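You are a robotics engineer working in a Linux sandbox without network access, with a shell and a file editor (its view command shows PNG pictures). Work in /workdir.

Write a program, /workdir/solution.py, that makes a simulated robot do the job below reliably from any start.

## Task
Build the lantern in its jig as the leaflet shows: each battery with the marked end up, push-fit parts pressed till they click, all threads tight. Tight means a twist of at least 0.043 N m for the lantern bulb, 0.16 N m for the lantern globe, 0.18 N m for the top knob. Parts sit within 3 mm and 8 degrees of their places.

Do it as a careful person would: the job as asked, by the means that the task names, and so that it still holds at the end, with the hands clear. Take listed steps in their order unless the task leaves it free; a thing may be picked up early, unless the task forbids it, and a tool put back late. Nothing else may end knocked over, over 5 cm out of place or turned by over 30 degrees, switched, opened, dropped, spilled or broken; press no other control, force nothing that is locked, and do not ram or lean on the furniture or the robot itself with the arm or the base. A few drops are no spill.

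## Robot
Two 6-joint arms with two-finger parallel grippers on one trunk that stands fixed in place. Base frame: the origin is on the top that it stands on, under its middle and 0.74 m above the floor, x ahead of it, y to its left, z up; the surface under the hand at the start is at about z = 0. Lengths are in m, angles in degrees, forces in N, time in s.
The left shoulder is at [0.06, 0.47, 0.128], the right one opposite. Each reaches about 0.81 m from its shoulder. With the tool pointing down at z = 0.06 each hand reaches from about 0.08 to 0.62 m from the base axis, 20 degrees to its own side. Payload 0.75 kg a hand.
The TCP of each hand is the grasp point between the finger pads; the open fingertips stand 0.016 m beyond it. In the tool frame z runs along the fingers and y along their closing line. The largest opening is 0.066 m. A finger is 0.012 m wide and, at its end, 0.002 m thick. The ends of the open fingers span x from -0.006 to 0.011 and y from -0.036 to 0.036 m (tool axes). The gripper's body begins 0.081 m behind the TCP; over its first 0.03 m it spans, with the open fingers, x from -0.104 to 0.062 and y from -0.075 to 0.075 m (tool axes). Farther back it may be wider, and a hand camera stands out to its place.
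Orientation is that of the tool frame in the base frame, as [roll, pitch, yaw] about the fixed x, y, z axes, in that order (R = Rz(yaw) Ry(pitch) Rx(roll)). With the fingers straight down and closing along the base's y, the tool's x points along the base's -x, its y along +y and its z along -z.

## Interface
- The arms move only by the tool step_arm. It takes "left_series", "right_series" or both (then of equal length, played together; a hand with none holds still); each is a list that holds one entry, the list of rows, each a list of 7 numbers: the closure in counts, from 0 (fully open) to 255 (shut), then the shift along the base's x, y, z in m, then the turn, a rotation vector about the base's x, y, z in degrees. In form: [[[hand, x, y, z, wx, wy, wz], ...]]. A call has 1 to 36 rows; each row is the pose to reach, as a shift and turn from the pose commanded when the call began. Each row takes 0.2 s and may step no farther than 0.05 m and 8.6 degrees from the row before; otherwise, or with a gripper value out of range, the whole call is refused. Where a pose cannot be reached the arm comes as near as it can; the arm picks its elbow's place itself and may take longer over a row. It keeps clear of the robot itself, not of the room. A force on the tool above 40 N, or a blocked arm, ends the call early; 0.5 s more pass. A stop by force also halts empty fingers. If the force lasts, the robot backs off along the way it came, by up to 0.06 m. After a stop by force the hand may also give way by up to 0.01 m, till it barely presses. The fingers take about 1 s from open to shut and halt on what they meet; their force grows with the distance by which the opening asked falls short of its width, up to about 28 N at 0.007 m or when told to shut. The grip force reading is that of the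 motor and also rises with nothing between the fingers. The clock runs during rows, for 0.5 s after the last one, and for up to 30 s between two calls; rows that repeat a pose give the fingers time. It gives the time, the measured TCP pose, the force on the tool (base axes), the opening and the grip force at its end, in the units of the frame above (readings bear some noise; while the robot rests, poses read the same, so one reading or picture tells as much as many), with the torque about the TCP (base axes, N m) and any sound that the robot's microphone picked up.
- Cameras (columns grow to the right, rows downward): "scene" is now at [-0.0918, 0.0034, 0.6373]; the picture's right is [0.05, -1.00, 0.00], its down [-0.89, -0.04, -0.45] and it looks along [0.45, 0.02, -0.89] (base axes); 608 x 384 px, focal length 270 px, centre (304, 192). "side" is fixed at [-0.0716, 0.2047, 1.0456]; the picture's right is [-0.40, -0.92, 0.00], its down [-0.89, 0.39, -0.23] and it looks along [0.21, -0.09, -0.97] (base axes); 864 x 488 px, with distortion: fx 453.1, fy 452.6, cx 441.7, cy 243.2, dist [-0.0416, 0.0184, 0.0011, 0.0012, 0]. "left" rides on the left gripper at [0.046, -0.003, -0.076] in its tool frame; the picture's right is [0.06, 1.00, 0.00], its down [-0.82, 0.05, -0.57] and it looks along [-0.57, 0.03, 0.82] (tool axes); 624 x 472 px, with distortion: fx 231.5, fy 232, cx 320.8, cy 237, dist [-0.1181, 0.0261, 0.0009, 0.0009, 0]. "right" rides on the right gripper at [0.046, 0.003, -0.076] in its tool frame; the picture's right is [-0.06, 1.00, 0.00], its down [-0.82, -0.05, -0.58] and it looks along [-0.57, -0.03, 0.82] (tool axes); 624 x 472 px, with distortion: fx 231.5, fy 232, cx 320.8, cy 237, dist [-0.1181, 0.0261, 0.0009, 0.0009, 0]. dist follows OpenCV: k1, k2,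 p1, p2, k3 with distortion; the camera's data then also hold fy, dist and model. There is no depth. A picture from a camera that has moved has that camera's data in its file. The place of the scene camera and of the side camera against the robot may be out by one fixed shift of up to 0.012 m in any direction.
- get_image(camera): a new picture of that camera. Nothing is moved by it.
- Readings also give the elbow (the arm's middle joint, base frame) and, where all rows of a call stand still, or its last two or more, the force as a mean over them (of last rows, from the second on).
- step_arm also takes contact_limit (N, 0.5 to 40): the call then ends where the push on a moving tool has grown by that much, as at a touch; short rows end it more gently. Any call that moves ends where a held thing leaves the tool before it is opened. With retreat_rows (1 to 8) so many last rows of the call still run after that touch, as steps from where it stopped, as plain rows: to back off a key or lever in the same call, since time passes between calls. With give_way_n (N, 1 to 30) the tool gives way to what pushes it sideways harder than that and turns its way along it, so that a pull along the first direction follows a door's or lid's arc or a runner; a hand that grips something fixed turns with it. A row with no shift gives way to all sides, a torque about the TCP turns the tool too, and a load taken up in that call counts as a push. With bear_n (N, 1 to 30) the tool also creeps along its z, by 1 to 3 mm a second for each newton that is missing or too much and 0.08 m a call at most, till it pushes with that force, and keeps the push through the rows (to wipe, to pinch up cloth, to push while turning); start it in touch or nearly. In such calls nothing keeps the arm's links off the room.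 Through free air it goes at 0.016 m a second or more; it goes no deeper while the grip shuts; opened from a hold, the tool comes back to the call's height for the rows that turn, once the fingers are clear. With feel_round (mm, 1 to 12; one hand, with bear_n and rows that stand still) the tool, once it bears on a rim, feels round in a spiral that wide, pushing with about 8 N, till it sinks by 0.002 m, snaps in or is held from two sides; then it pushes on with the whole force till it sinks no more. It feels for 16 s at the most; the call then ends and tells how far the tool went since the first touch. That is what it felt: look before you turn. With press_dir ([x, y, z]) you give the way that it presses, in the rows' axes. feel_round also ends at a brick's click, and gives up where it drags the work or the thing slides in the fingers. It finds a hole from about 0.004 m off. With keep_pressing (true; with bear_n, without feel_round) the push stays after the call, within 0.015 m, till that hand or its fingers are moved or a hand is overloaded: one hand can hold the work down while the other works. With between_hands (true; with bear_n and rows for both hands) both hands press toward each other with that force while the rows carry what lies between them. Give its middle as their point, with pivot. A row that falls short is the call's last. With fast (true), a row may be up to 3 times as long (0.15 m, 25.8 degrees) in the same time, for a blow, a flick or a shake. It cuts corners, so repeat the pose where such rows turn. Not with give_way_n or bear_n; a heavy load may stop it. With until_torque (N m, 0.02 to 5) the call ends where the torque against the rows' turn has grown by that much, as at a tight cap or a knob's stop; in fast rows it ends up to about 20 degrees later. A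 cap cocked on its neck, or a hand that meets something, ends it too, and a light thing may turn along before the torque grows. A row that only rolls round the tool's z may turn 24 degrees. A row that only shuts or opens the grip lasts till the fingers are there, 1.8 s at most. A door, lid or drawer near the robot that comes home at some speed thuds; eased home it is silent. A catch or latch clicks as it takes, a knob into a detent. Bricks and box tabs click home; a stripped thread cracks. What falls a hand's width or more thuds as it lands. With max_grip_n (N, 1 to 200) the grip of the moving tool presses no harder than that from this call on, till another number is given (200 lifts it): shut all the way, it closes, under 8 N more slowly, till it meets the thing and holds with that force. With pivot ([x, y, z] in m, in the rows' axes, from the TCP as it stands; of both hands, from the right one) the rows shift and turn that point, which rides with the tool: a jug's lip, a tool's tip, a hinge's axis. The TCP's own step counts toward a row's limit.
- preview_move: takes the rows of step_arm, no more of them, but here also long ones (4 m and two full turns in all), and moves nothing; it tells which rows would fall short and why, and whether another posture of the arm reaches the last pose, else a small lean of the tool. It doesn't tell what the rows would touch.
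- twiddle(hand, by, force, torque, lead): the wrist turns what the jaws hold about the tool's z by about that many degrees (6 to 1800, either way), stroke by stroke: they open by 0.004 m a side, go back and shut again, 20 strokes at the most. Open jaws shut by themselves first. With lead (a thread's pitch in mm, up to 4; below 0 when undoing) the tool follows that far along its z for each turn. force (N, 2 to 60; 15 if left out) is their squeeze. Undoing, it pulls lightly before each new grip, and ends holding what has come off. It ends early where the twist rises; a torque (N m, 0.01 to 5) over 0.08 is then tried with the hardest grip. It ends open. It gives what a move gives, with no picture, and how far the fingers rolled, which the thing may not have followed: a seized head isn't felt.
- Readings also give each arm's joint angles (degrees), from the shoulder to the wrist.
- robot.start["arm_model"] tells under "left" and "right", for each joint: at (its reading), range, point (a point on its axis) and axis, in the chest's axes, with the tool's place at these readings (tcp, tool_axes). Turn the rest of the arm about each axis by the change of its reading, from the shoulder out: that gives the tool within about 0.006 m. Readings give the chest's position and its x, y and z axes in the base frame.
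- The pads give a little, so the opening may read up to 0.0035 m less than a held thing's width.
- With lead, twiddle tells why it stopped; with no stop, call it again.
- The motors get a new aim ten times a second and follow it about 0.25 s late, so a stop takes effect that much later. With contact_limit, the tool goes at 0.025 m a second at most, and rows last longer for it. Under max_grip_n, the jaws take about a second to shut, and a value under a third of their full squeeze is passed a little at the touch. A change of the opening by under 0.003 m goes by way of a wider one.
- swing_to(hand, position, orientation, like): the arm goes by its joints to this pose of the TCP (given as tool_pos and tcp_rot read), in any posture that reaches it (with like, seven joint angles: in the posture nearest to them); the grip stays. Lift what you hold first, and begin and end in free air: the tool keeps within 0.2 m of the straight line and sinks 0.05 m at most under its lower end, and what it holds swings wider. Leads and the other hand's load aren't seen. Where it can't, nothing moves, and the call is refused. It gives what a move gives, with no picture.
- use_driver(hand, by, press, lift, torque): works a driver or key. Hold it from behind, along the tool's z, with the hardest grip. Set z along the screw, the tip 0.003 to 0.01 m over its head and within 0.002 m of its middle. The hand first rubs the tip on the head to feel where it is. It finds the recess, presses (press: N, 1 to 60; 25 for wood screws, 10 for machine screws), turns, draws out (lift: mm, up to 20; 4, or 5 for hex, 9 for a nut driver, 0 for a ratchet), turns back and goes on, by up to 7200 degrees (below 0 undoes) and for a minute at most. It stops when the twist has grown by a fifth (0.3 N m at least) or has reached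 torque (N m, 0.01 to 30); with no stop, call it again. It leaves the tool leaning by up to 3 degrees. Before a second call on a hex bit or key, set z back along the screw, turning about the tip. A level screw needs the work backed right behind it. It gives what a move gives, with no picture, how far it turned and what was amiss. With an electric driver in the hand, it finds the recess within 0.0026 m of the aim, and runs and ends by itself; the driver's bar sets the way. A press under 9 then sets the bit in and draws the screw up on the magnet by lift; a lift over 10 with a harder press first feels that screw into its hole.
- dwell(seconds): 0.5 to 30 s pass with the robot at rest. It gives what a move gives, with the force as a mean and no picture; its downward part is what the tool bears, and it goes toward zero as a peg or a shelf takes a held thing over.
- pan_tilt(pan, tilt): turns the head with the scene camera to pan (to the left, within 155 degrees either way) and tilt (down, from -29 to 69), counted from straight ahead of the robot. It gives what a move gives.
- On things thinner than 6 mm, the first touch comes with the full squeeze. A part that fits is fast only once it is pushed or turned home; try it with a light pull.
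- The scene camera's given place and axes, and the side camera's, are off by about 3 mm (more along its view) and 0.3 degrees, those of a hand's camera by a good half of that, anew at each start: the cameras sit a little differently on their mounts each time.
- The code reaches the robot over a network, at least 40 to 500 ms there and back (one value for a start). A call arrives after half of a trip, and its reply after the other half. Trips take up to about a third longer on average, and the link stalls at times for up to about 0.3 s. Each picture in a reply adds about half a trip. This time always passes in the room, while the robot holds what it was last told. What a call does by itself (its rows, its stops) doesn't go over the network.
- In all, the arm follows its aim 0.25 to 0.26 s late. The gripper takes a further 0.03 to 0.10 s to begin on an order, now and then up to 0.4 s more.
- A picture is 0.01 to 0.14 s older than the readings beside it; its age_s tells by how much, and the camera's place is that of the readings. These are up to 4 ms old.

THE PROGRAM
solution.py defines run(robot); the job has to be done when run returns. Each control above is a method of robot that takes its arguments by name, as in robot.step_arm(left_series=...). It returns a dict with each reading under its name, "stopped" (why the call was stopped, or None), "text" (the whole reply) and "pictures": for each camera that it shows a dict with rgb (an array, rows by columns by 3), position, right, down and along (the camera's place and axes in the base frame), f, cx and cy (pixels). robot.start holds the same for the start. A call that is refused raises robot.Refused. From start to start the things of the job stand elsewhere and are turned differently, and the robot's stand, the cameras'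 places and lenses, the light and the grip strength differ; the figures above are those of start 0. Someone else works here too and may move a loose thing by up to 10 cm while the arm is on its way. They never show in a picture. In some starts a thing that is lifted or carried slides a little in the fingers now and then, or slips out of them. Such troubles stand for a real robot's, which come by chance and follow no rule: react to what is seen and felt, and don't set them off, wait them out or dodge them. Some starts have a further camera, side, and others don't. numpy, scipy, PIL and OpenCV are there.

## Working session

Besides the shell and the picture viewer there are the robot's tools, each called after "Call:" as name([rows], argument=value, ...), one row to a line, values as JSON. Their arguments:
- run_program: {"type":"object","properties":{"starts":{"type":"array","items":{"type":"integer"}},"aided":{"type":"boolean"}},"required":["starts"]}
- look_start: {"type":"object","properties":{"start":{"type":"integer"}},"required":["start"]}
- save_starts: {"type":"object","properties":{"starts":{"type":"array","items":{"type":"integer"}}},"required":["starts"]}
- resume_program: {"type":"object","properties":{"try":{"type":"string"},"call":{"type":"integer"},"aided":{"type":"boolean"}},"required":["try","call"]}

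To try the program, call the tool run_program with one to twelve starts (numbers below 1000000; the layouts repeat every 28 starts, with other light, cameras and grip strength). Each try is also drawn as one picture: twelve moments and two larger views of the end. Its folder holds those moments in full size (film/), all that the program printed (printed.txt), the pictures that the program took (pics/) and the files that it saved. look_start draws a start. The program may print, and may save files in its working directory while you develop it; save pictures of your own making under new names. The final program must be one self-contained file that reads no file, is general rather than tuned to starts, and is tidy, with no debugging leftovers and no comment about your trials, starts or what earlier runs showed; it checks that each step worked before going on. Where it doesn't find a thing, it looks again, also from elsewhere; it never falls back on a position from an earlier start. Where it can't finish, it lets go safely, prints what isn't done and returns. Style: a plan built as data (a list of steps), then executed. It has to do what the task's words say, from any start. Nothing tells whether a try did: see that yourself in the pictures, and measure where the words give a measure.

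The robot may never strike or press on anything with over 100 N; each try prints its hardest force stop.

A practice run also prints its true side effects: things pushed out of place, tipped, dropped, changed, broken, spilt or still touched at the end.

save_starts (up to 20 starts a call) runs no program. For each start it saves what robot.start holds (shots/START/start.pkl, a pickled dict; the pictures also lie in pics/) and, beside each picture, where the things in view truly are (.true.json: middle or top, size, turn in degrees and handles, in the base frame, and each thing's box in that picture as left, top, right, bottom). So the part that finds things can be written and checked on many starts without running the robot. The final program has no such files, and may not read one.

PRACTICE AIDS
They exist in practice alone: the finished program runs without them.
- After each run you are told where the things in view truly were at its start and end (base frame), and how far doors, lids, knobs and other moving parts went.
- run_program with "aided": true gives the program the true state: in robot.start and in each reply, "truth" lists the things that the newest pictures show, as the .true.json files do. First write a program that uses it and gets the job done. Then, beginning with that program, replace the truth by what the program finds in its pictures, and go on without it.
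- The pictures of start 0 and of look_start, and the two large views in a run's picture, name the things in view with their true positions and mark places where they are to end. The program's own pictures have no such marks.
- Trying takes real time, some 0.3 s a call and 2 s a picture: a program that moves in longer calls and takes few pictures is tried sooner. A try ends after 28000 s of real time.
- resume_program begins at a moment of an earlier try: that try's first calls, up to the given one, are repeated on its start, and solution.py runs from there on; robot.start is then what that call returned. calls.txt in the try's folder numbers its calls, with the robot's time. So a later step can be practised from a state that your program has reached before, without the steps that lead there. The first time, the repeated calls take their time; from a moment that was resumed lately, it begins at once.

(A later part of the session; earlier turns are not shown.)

View /workdir/runs/050_start3382/film.png

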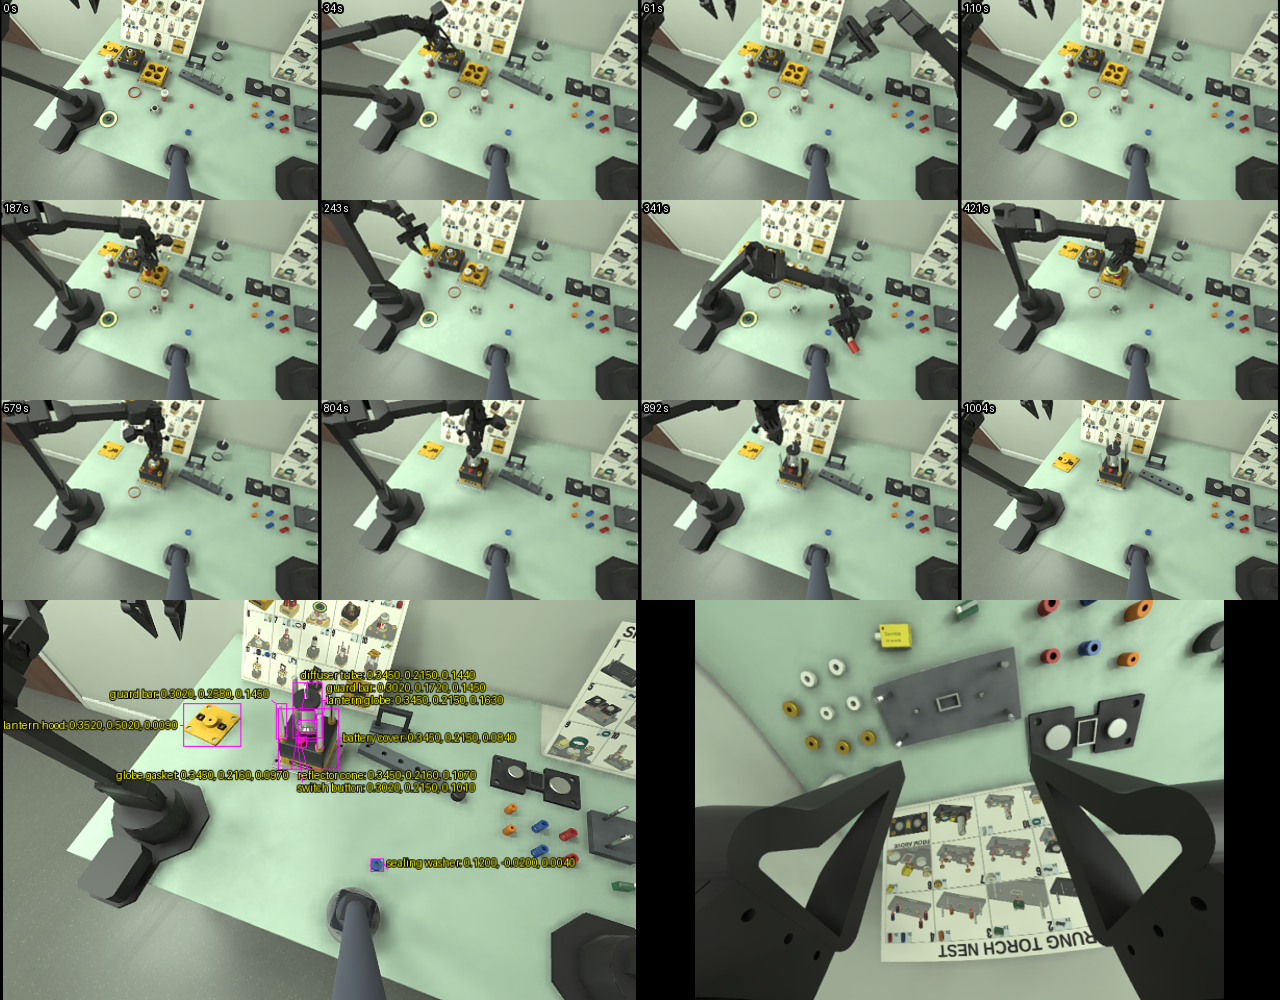

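View /workdir/runs/050_start3385/film.png

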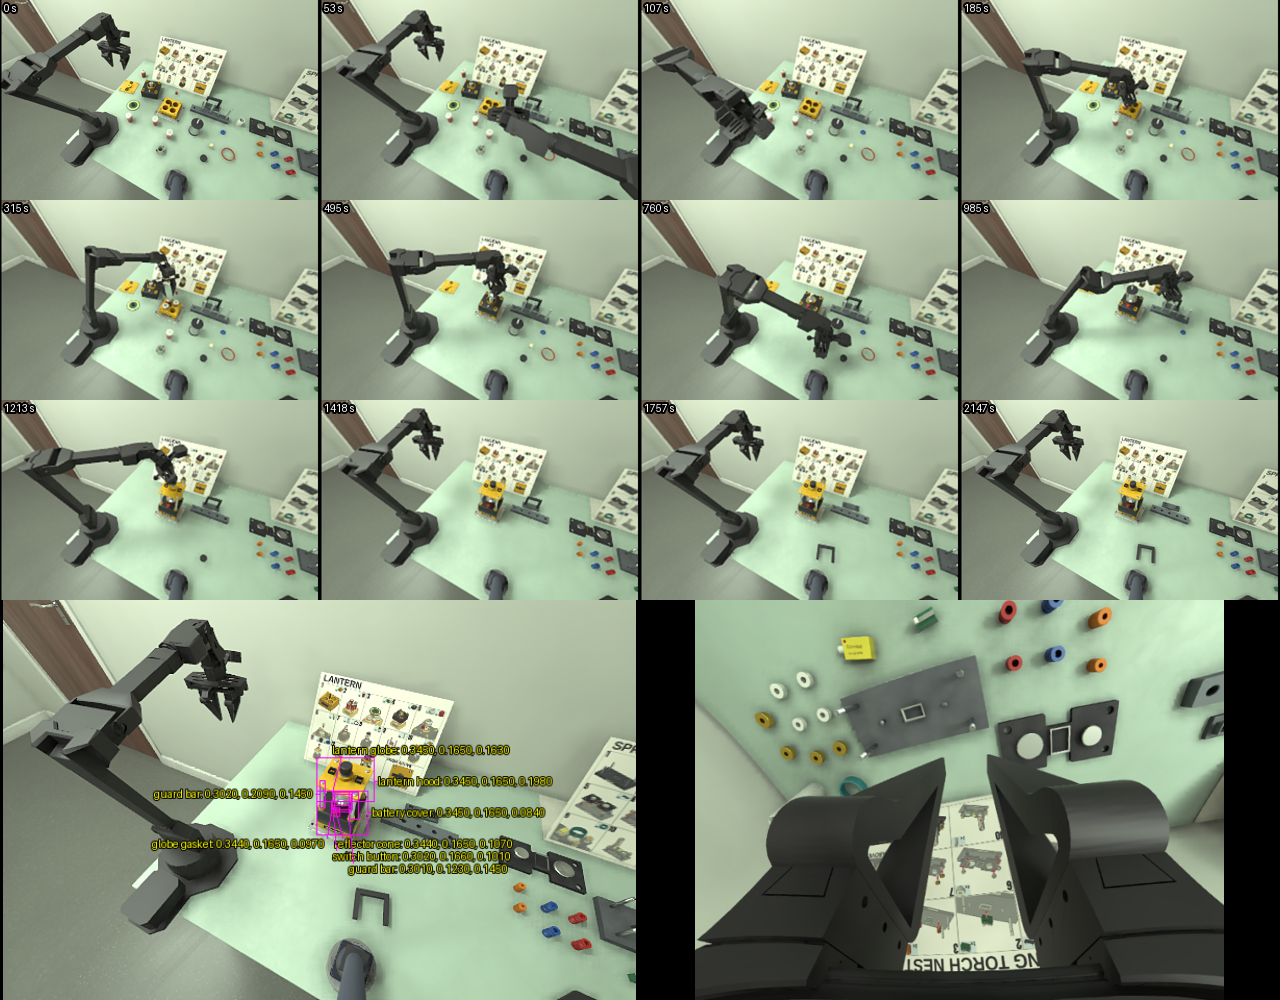

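View /workdir/runs/050_start3362/film.png

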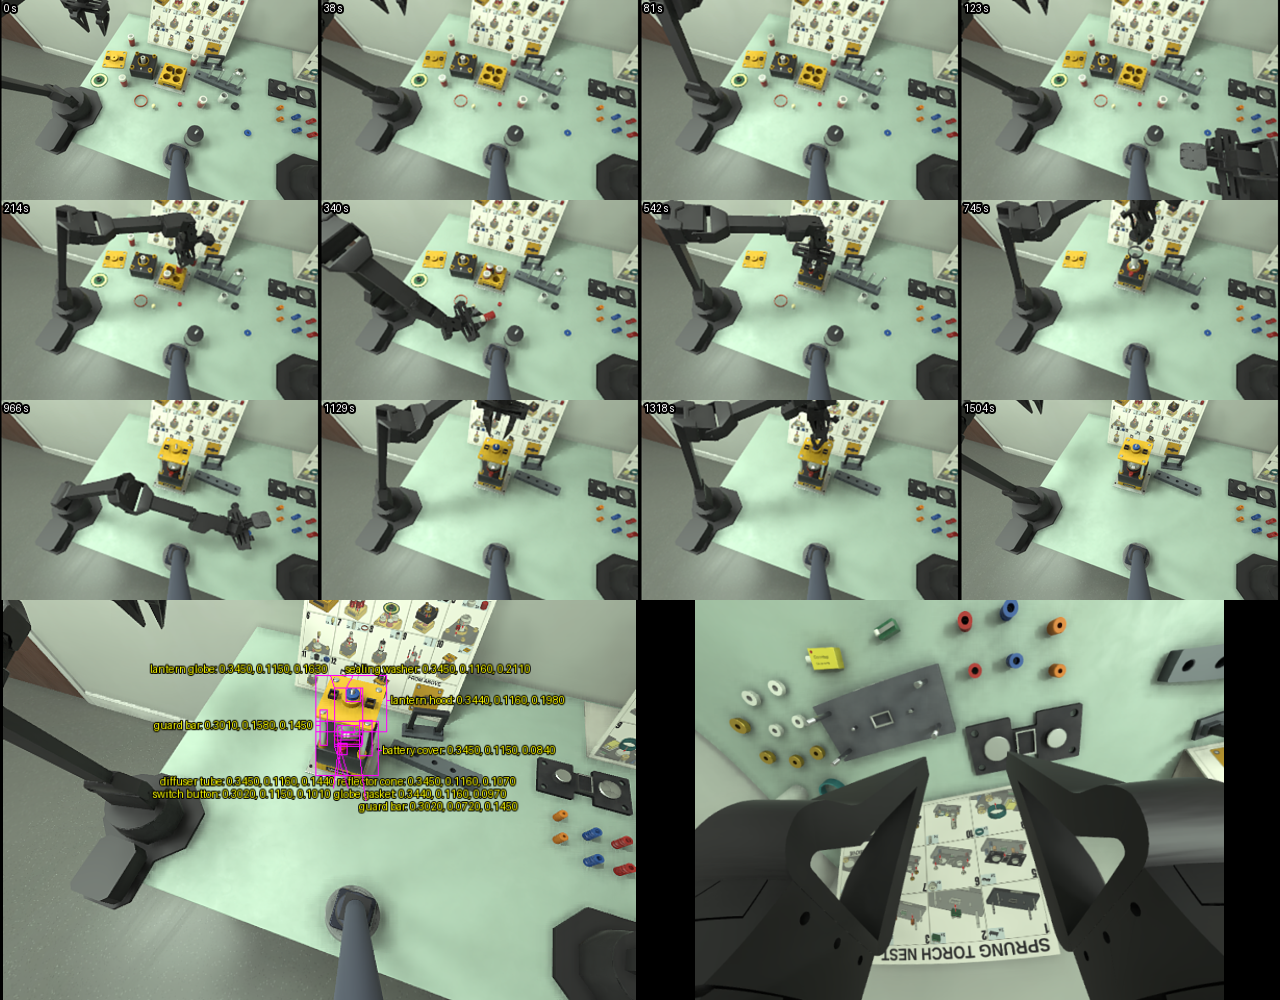

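```bash
cd /workdir && wc -l src/*.py && cat src/j_route.py
```

```text
    90 src/a_geom.py
   233 src/b_solid.py
   127 src/c_parts.py
   142 src/d_view.py
   101 src/e_fit.py
   250 src/f_arm.py
    76 src/g_room.py
   226 src/h_cell.py
   163 src/i_find.py
   321 src/i_scout.py
   166 src/j_route.py
   216 src/k_leg.py
   116 src/l_screw.py
   224 src/m_fitter.py
    38 src/z_run.py
  2489 total


# ---------------------------------------------------------------- choosing hands, holds and stops

LEANS = (0, 15, 30, 45, 52, 60, 90, -15, -38, -45)
PAD = np.array([3, 0, 10]) * MM
TIP_CORNERS = np.array([(x, y, 16.3) for x in (-3.5, 10) for y in (-1, 1)]) * MM

Hold = namedtuple('Hold', 'in_hand lean cost')
Grasp = namedtuple('Grasp', 'arm number hold source target last cost')


def opening_for(kind, play):
    return min((PARTS[kind].width + 2 * play) * MM, FULL_OPENING)


def holds_of(kind):
    """The ways to hold a part: from either end, straight or leaning about the fingers' closing line."""
    part, holds = PARTS[kind], []
    ends = [(pose(), part.tips)] + [(pose(Z * part.top * MM, OVER), part.under)] * bool(part.under)
    for (end, tips), yaw, lean in product(ends, part.yaws, LEANS):
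        rot, (cos, sin) = tool_down(yaw, lean), np.abs(about(Z, lean)[:2, 0])
        pad = PAD * (lean != 0 or kind not in THREADS, 1, 1)
        tool = pose(Z * (tips + 6 * cos + 6.5 * sin) * MM - rot @ pad, rot)
        holds.append(Hold(inverse(end @ tool), lean, abs(lean) / 60 + 0.3 * (lean < 0)))
        short = 6.3 * sin + 7 * cos + 1.2 - (part.lying or np.inf)
        if short > 0 and not -30 < lean < 50:
            tool = shifted(tool, -X * np.sign(lean) * short * MM)
            holds.append(Hold(inverse(end @ tool), lean, holds[-1].cost + 0.3))
    return holds


class Place:
    """A pose in which a part can rest.

    entry: how far above it (mm) the part begins to slide in; clear: how far above it the part is free;
    host: the thing that takes the part in; leans: those allowed there; cost: of stopping there on the way.
    """

    def __init__(self, where, entry=0.0, clear=0.0, host=None, leans=LEANS, cost=0.0):
        self.where, self.entry, self.clear = where, entry, max(entry, clear)
        self.host, self.leans, self.cost = host, leans, cost

    def posed(self, where):
        return Place(where, self.entry, self.clear, self.host)


class Router:
    """Finds the cheapest series of grasps that takes a thing to a place, if need be by way of stops."""

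    def __init__(self, cell, thing):
        self.cell, self.thing, self.part = cell, thing, PARTS[thing.kind]
        self.holds = holds_of(thing.kind)

    def access(self, arm, place, hold, opening):
        """The risk of this hold at this place, and the equivalent pose of the part for which it is least."""
        heights = np.array([0, 5, 15, 35, max(45, place.clear + 25)])
        choices = []
        for angle in range(0, 360, self.part.period or 15):
            where = place.where @ pose(rot=about(Z, angle))
            tool = where @ inverse(hold.in_hand)
            if tool[2, 2] > -0.45 or abs(tool[2, 1]) > 0.3:
                continue
            if apply(tool, TIP_CORNERS * (1, opening / MM / 2, 1))[:, 2].min() < 0.8 * MM:
                continue
            q = arm.posture(tool, margin=0.06)
            if q is not None:
                choices.append((0.03 * q[5] ** 2 + 0.1 * q[3] ** 2 + 0.4 * (q[4] < 0.4), angle, where, tool))
        best = np.inf, None
        for strain, _, where, tool in sorted(choices):
            if strain > best[0] - 0.05:
                break
            postures = [arm.posture(shifted(tool, Z * height * MM), margin=0.06 * (height < 30)) for height in heights]
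            if all(q is not None for q in postures):
                room = self.cell.room(arm, postures, opening, [self.thing], grasping=True) / MM
                tightness = np.maximum(1 - room / np.minimum(7 + heights / 4, 17), 0)
                risk = strain + 0.4 * (postures[-1][2] < 0.6) + 1.5 * tightness @ tightness
                if room.min() > 0.3 and risk < best[0]:
                    best = risk, where
        return best

    def table(self, place, play=6):
        """Cost and pose for every arm and hold that works at a place."""
        found = {}
        for arm, (number, hold) in product(self.cell.arms, enumerate(self.holds)):
            if hold.lean in place.leans:
                risk, where = self.access(arm, place, hold, opening_for(self.thing.kind, play))
                if where is not None:
                    found[arm, number] = risk + (hold.cost + self.thing.failures[arm, number] + 1) / 2, where
        return found

    def free_spots(self):
        """The roomiest spots of the table: between the arms, and before the left one."""
        grid = np.mgrid[0.1:0.44:0.01, -0.16:0.4:0.01].reshape(2, -1).T
        bodies = self.cell.obstacles(self.thing)
        room = np.min([distance_to(body, np.c_[grid, np.full(len(grid), z)]) - z / 4
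                       for body in bodies for z in (0.002, 0.08)], axis=0) - self.thing.ball[1]
        far = np.array([np.linalg.norm(grid - arm.link.shoulder[:2], axis=1) for arm in self.cell.arms])
        room[far.min(axis=0) < 0.27], spots = -1, []
        for reach in (far.max(axis=0), far.max(axis=0), far.max(axis=0) - 0.04, far.max(axis=0) - 0.08, far[0], far[0]):
            score = np.minimum(room, 0.04) - np.maximum(reach - 0.54, 0) - 0.02 * reach
            for spot in spots:
                score[np.linalg.norm(grid - spot, axis=1) < 0.04] = -1
            if room[score.argmax()] > 0.006:
                spots.append(grid[score.argmax()])
        return spots

    def stops(self):
        kind, part, stops = self.thing.kind, self.part, []
        for spot in self.free_spots():
            if kind != 'bar':
                stops.append(Place(upright(*spot), cost=1.5 * (kind in ('bulb', 'handle'))))
            if kind == 'handle':
                stops += [Place(upright(*spot, yaw), cost=1.5) for yaw in (45, 90, 135)]
            if kind == 'battery':
                stops.append(Place(pose((*spot, part.top * MM), OVER)))
            if part.lying:
                lying = pose((-part.top / 2 * MM, 0, part.lying * MM), ON_SIDE)
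                stops += [Place(upright(*spot, yaw) @ lying, cost=0.5) for yaw in range(0, 360, 45)]
        for rack in self.cell.all('rack'):
            for x, y in {'bar': BAR_HOLES, 'bulb': [BULB_HOLE]}.get(kind, []):
                where = rack.where @ pose((x * MM, y * MM, 6 * MM))
                if all(np.linalg.norm((t.where - where)[:2, 3]) > 0.015 for t in self.cell.obstacles(rack)):
                    stops.append(Place(where, 14, host=rack, cost=0.8))
        return stops

    def source(self, goal=None):
        where = self.thing.where
        if goal and np.linalg.norm((where - goal.where)[:2, 3]) < 0.01:
            return Place(where, clear=max(goal.clear - (where - goal.where)[2, 3] / MM, 0))
        holder = self.cell.holder_with(self.thing)
        return Place(where, 14, host=holder[0]) if holder else Place(where)

    def effort(self, place=None):
        """The cost of the best grasp at a place, or where the thing is."""
        return min((cost for cost, _ in self.table(place or self.source()).values()), default=np.inf)

    def refuge(self, arm, places):
        """The best of some places to leave the thing at as it lies in a hand, or None."""
        hold = Hold(arm.in_hand, 0, 0)
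        offers = [(*self.access(arm, place, hold, opening_for(self.thing.kind, 3)), place) for place in places]
        risk, where, place = min(offers, key=lambda offer: offer[0] + offer[2].cost, default=(np.inf, None, None))
        return place.posed(where) if np.isfinite(risk) else None

    def first_grasp(self, goal):
        """The grasp with which the best route begins, or None."""
        source = self.source(goal)
        places, tables = [source, goal], [self.table(source), self.table(goal, 2.5)]
        if not all(tables):
            return None

        def leg(a, b):
            return min([(tables[a][key][0] + tables[b][key][0] + places[b].cost, order, key)
                        for order, key in enumerate(tables[a]) if key in tables[b]], default=(np.inf, 0, None))

        if leg(0, 1)[0] > 1.2 + sum(min(cost for cost, _ in table.values()) for table in tables):
            places += self.stops()
            tables += [self.table(place) for place in places[2:]]
        costs = np.array([[leg(a, b)[0] for b in range(len(places))] for a in range(len(places))])
        to_go = shortest_path(costs.T, indices=1)
        then = 1 + int(np.argmin((costs[0] + to_go)[1:]))
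        cost, _, key = leg(0, then)
        if not np.isfinite(cost + to_go[then]):
            return None
        ends = [places[i].posed(tables[i][key][1]) for i in (0, then)]
        return Grasp(*key, self.holds[key[1]], *ends, then == 1, cost + to_go[then])
```

```bash
cd /workdir && cat src/k_leg.py; cat rp.py; cat sheet.py; ls runs/050_start3385 ; head -5 runs/050_start3385/calls.txt | cut -c1-300
```

```text
# ---------------------------------------------------------------- carrying a part

# Where to try a seat, one after the other: along the fingers' closing line and across it (mm).
TRIES = (0, 0), (0, 0), (0, 1.5), (0, -1.5), (1.3, 0), (-1.3, 0), (0, 3), (0, -3)


class Leg:
    """One hand takes a thing from one place to the next. Heights are in mm above that place.

    anchor: how the thing is taken to lie in the hand; bumped: whether it has since been pushed against something.
    """

    def __init__(self, scout, thing, grasp):
        self.scout, self.cell, self.thing, self.grasp = scout, scout.cell, thing, grasp
        self.arm, self.part = grasp.arm, PARTS[thing.kind]
        self.anchor, self.arrived, self.bumped, self.tried = None, False, False, []
        self.head_for(grasp.target, grasp.hold.in_hand)

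    def head_for(self, place, in_hand):
        """Makes a place the goal, to be reached with the thing lying about so in the hand."""
        self.place, self.goal, self.planned = place, place.where, in_hand
        self.seat = inverse(place.host.where) @ place.where if place.host else None

    def above(self, tool, bodies):
        """By how much a tool pose has to be raised for the fingertips to pass over some bodies."""
        return max(map(top_of, bodies)) - apply(tool, TIP_CORNERS * (1, FULL_OPENING / MM / 2, 1))[:, 2].min()

    def hover(self):
        """Brings the open hand over the thing and measures its place; tells whether it is still where it was."""
        arm, thing = self.arm, self.thing
        thing.where = expected = self.grasp.source.where
        tool = expected @ inverse(self.grasp.hold.in_hand)
        arm.aim_fingers(opening_for(thing.kind, 6))
        self.cell.travel(arm, arm.posture(shifted(tool, Z * (self.above(tool, [thing]) + 22 * MM))))
        return self.scout.check(thing, self.cell.look(arm)) and np.linalg.norm((thing.where - expected)[:3, 3]) < 6 * MM

    def pick(self):
        arm, thing, hold = self.arm, self.thing, self.grasp.hold.in_hand
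        tool = thing.where @ inverse(hold)
        rise = self.above(tool, [thing])
        arm.settle(shifted(tool, Z * (rise + 5 * MM)), across=1 * MM, height=3 * MM)
        if rise > 18 * MM:
            arm.straight(shifted(tool, Z * 4 * MM))
        arm.settle(tool, across=1 * MM, height=0.8 * MM)
        arm.grip(0, max_grip_n=200)
        if not arm.holds(thing.kind):
            thing.misses += 1 + thing.elusive
            raise Trouble(f'the fingers closed to {arm.width / MM:.0f} mm on the {thing.kind}')
        thing.misses, thing.elusive = 0, False
        self.anchor = inverse(arm.tool) @ thing.where
        self.anchor[1, 3] -= apply(self.anchor, Z * apply(inverse(hold), PAD)[2])[1]
        arm.held, arm.in_hand = thing, self.anchor
        arm.lift(max(35, self.grasp.source.clear + 12) * MM)
        view = self.measure_hold()
        seen = inverse(arm.tool) @ self.scout.read_poles(thing, arm.tool @ arm.in_hand, view)
        if seen[:3, 2] @ arm.in_hand[:3, 2] < 0:
            self.anchor, arm.in_hand, thing.where = seen, seen, thing.where @ END_FOR_END
            raise Trouble('the battery is the other way round')

    def fetch(self):
        """Picks the thing up, unless it has moved; tells whether it did."""
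        self.cell.park(self.cell.other(self.arm))
        if self.hover():
            self.pick()
        return bool(self.arm.held)

    def check_grip(self):
        if not self.arm.holds(self.thing.kind):
            raise Trouble(f'the {self.thing.kind} is no longer between the fingers')

    def measure_hold(self):
        """Finds how the thing lies in the hand, also if it has sunk or swung there; returns the view."""
        self.check_grip()
        arm, view = self.arm, self.cell.look(self.arm)
        solids, others = self.thing.solids, self.cell.obstacles()
        expected, pad = arm.tool @ self.anchor, arm.tool @ pose(PAD)

        def fitted(where, cov, **options):
            return Fit(Body(solids, where), [view.exact()], carried(cov, inverse(pad) @ where), others, **options)

        firm, hinged = spread((1.5, 1, 1), (0.6, 1, 1.5)), spread((2, 1, 2), (0.6, 3, 0.6))
        fit = unmoved = fitted(expected, firm)
        if fit.agreement < 0.85:
            sunk = [fitted(shifted(expected, -Z * depth * MM), firm) for depth in (4, 8, 12)]
            fit = best_fit([fit] + sunk)
        if self.bumped and self.part.tips > 20:
            swung = [fitted(pad @ pose(rot=about(Y, degrees)) @ inverse(pad) @ expected, hinged) for degrees in (-8, 0, 8, 16)]
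            fit = max([fit] + swung, key=lambda other: other.agreement + 0.05 * (other is fit))
        if fit.agreement < 0.5:
            loose = spread((6, 1, 6), (2, 10, 2))
            starts = expected, swung_to_match(view, Body(solids, expected), 35, others)
            fit = best_fit([fit] + [fitted(expected, loose, start=start, reaches=(14, 9, 6, 4, 2.5, 2)) for start in starts])
        if fit.count > 15 and fit.agreement < 0.25:
            raise Trouble(f'the {self.thing.kind} does not lie in the hand as it should')
        arm.in_hand, self.bumped = inverse(arm.tool) @ fit.where, False
        if fit is not unmoved:
            self.anchor = arm.in_hand
        return view

    @property
    def foot(self):
        """The point of the part's axis that arrives first."""
        return Z * self.part.top * MM * (1 - np.round(self.goal[2, 2])) / 2

    def tool_for(self, height):
        now = self.arm.in_hand
        if self.part.period:
            return shifted(self.goal, Z * height * MM) @ inverse(now)
        rot = self.goal[:3, :3] @ self.planned[:3, :3].T
        rot = swing(rot @ now[:3, 2], self.goal[:3, 2]) @ rot
        return pose(self.goal[:3, 3] + Z * height * MM - rot @ now[:3, 3], rot)

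    def height(self):
        return (apply(self.arm.tool @ self.arm.in_hand, self.foot) - apply(self.goal, self.foot))[2] / MM

    def settle(self, level, **tolerances):
        self.check_grip()
        return self.arm.settle(self.tool_for(level), apply(self.arm.in_hand, self.foot), **tolerances)

    def carry(self):
        """Brings the thing to just above where it begins to slide in."""
        place = self.place
        self.cell.travel(self.arm, self.arm.posture(self.tool_for(place.clear + 18)))
        if place.clear > place.entry + 15:
            self.measure_hold()
        if place.entry:
            self.settle(place.clear + 8, across=1.5 * MM, height=3 * MM)
        if place.clear > place.entry + 5:
            self.arm.straight(self.tool_for(place.entry + 8))

    def align(self, aside):
        """Measures the thing against its place, in one picture, and sets it over it, or so many mm aside."""
        view, host = self.measure_hold(), self.place.host
        if host:
            view.hands.append(Body(self.thing.solids, self.arm.tool @ self.arm.in_hand))
            self.goal = self.scout.track(host, view) @ self.seat
        self.goal = shifted(self.goal, about(Z, heading(self.arm.tool[:3, 1])) @ np.r_[aside, 0] * MM)
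        lowest = self.arm.posture(self.tool_for(0), self.arm.q)
        if lowest is None or self.cell.room(self.arm, [lowest], spare=[self.thing], grasping=True)[0] < -2 * MM:
            raise Trouble(f'the {self.thing.kind} cannot be set down as it lies in the hand')
        self.settle(self.place.entry + 3, across=(0.8 if self.place.entry else 2) * MM, height=1.5 * MM)

    def lower(self, end, snaps, leeway):
        """Lowers the thing till it snaps in, or rests at that height or a little higher; tells whether it did."""
        arm = self.arm
        arm.heard.discard('snap')
        aim = height = self.height()
        while not ('snap' in arm.heard if snaps else height < end + 1.5 and aim < end - 1):
            lag = height - aim
            if lag > (7.5 if snaps else 6) or np.linalg.norm(arm.force) > 27 or height < end - (7 if snaps else 4):
                if snaps and -7 < height < self.place.entry - 3:
                    arm.bear(12)
                return 'snap' in arm.heard if snaps else height < end + leeway
            stride = 15 if height < self.place.entry - 2 and lag < 2.5 else 5 if lag < 1.5 else 2.5
            aim = max(aim - stride, min(aim - 2.5, end + 2))
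            arm.straight(self.tool_for(aim), free=False)
            height = self.height()
        return True

    def release(self, bodies):
        """Opens the fingers and lifts them clear of the thing and of these bodies."""
        arm, thing = self.arm, self.thing
        arm.held, as_held = None, Body(thing.solids, arm.tool @ arm.in_hand)
        arm.grip(opening_for(thing.kind, 2.5 if self.place.entry else 5))
        arm.lift(max(self.above(arm.tool, [thing, as_held] + bodies) + 15 * MM, 0))

    def insert(self, leeway, end=0.0, snaps=False):
        """Takes the thing to its place; where it sticks, it is lifted, measured anew and tried a little aside."""
        self.tried.append(self.goal[:3, 3])
        self.carry()
        for aside in TRIES if self.place.host else TRIES[:1]:
            self.align(aside)
            self.bumped = not self.lower(end, snaps, leeway)
            if not self.bumped:
                return
            self.arm.straight(self.tool_for(self.place.entry + 8))
        raise Trouble(f'the {self.thing.kind} meets something on its way down')

    def set_down(self):
        """Leaves the thing at a place on the table or in a holder."""
        self.insert(leeway=8)
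        self.thing.where = self.goal
        self.release([])
        self.scout.check(self.thing, self.cell.look(self.arm))

    def withdraw(self):
        """Lifts the thing out of the place that it is in."""
        at = self.arm.tool @ self.arm.in_hand
        for place in (self.place, self.grasp.source):
            offset = (at - place.where)[:3, 3] / MM
            if np.linalg.norm(offset[:2]) < 30 and offset[2] < place.clear + 8:
                return self.arm.lift((place.clear + 12 - offset[2]) * MM)

    def put_back(self):
        """Leaves the thing where it was taken from, or else at a stop; tells whether there was a place for it."""
        router = Router(self.cell, self.thing)
        self.withdraw()
        for places in ([self.grasp.source.posed(self.thing.where)], router.stops()):
            untried = [place for place in places if all(np.linalg.norm(place.where[:3, 3] - at) > 0.01 for at in self.tried)]
            place = router.refuge(self.arm, untried)
            if place:
                self.head_for(place, self.arm.in_hand)
                self.set_down()
                return True
        return False

    def lower_to_table(self):
        """Brings the thing, however it lies in the hand, to just above a free spot."""
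        arm, spots = self.arm, [np.r_[spot, 0.18] for spot in Router(self.cell, self.thing).free_spots()]
        self.withdraw()
        if not self.cell.reach_any(arm, [pose(spot, tool_down(heading(spot - arm.link.shoulder))) for spot in spots]):
            raise Trouble(f'there is no free spot for the {self.thing.kind}')
        centres, radii = self.cell.balls(arm, arm.q)
        arm.straight(shifted(arm.tool, -Z * (centres[0, :, 2] - radii).min()))
# offline replay helpers
from geo0 import *
import json,os
exec(compile(open('/workdir/src/z_run.py').read(),'z','exec')); exec(compile(open('/workdir/x/log.py').read(),'log','exec'))
import builtins; print=builtins.print
NAMES = dict(battery='large battery', disc='contact disc', cone='reflector cone', tube='diffuser tube', gasket='globe gasket', hood='lantern hood', washer='sealing washer', cover='battery cover',
             button='switch button', bulb='lantern bulb', globe='lantern globe', bar='guard bar', knob='top knob', handle='carrying handle', rack='bar holder', stand='handle', base='lantern tub', leaflet='lantern leaflet')
class Fake(Proxy):
    offline=1
    def __init__(s): s.n=0; s.clock=0; s.truth=None; s.Refused=KeyError
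    def get_image(s,camera): return dict(pictures={camera:picture(s.run,s.n)})
def pic_name(run,n):
    fs_=sorted((int(f.split('_')[0]),f[:-4]) for f in os.listdir(f'/workdir/runs/{run}/pics') if f.endswith(('left.png','right.png')))
    L=looks(run); return fs_[len(fs_)-len(L)+L.index(n)][1]
def picture(run,n):
    f=f'/workdir/runs/{run}/pics/'+pic_name(run,n); d=json.load(open(f+'.json')); d['rgb']=cv2.imread(f+'.png')[...,::-1]; return d
def state(run,name):
    DEV['robot']=r=Fake(); r.run=run; st=restore(f'/workdir/runs/{run}/snap/{name}.pkl'); r.truth=st['truth']; return st['fitter']
def looks(run): return sorted(int(f[:4]) for f in os.listdir(f'/workdir/runs/{run}/snap') if f[0].isdigit())
def at(run,n,errors=None):
    """fitter as at look n, and that view"""
    F=state(run,'%04d'%n); cam=pic_name(run,n).split('_')[1]
    if errors:
        for a in F.cell.arms: a.error=errors[a.name]
    return F,F.cell.look(getattr(F.cell,cam))
def survey(run):
    F=state(run,'step00'); end=DEV['robot'].n; E={a.name:a.error for a in F.cell.arms}
    views=[at(run,n,E)[1] for n in looks(run) if n<=end]
    return state(run,'step00'),views
def crop(v,body,others=(),size=300,pad=14):
    e=Edges(v,body,others)
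    if len(e)<2: return [np.zeros((9,9,3),np.uint8)]*2
    box=np.r_[e.pixels.min(0)-pad,e.pixels.max(0)+pad]
    return [draw(v,[],size/(box[2:]-box[:2]).max(),box),show(v,body,others,size=size,pad=pad)]
import sys, glob
from PIL import Image, ImageDraw
r,lo,hi=sys.argv[1],int(sys.argv[2]),int(sys.argv[3]); out=sys.argv[4] if len(sys.argv)>4 else 'v/a.png'
fs=[f for f in sorted(glob.glob(f'runs/{r}/pics/*.png')) if lo<=int(f.split('/')[-1].split('_')[0])<=hi]
cols=4 if len(fs)<=12 else 5; w=1600//cols; h=int(w*.76)
S=Image.new('RGB',(w*cols,h*((len(fs)+cols-1)//cols)))
for i,f in enumerate(fs):
    im=Image.open(f).convert('RGB').crop((80,0,560,365)).resize((w,h),Image.LANCZOS)
    ImageDraw.Draw(im).text((3,3),f.split('/')[-1],fill='blue'); S.paste(im,(w*(i%cols),h*(i//cols)))
S.save(out)
calls.txt
film
film.png
pics
printed.txt
solution.py
1 0.2 s get_image
2 2.9 s step_arm
3 6.2 s step_arm
4 6.6 s get_image
5 10.5 s step_arm
```

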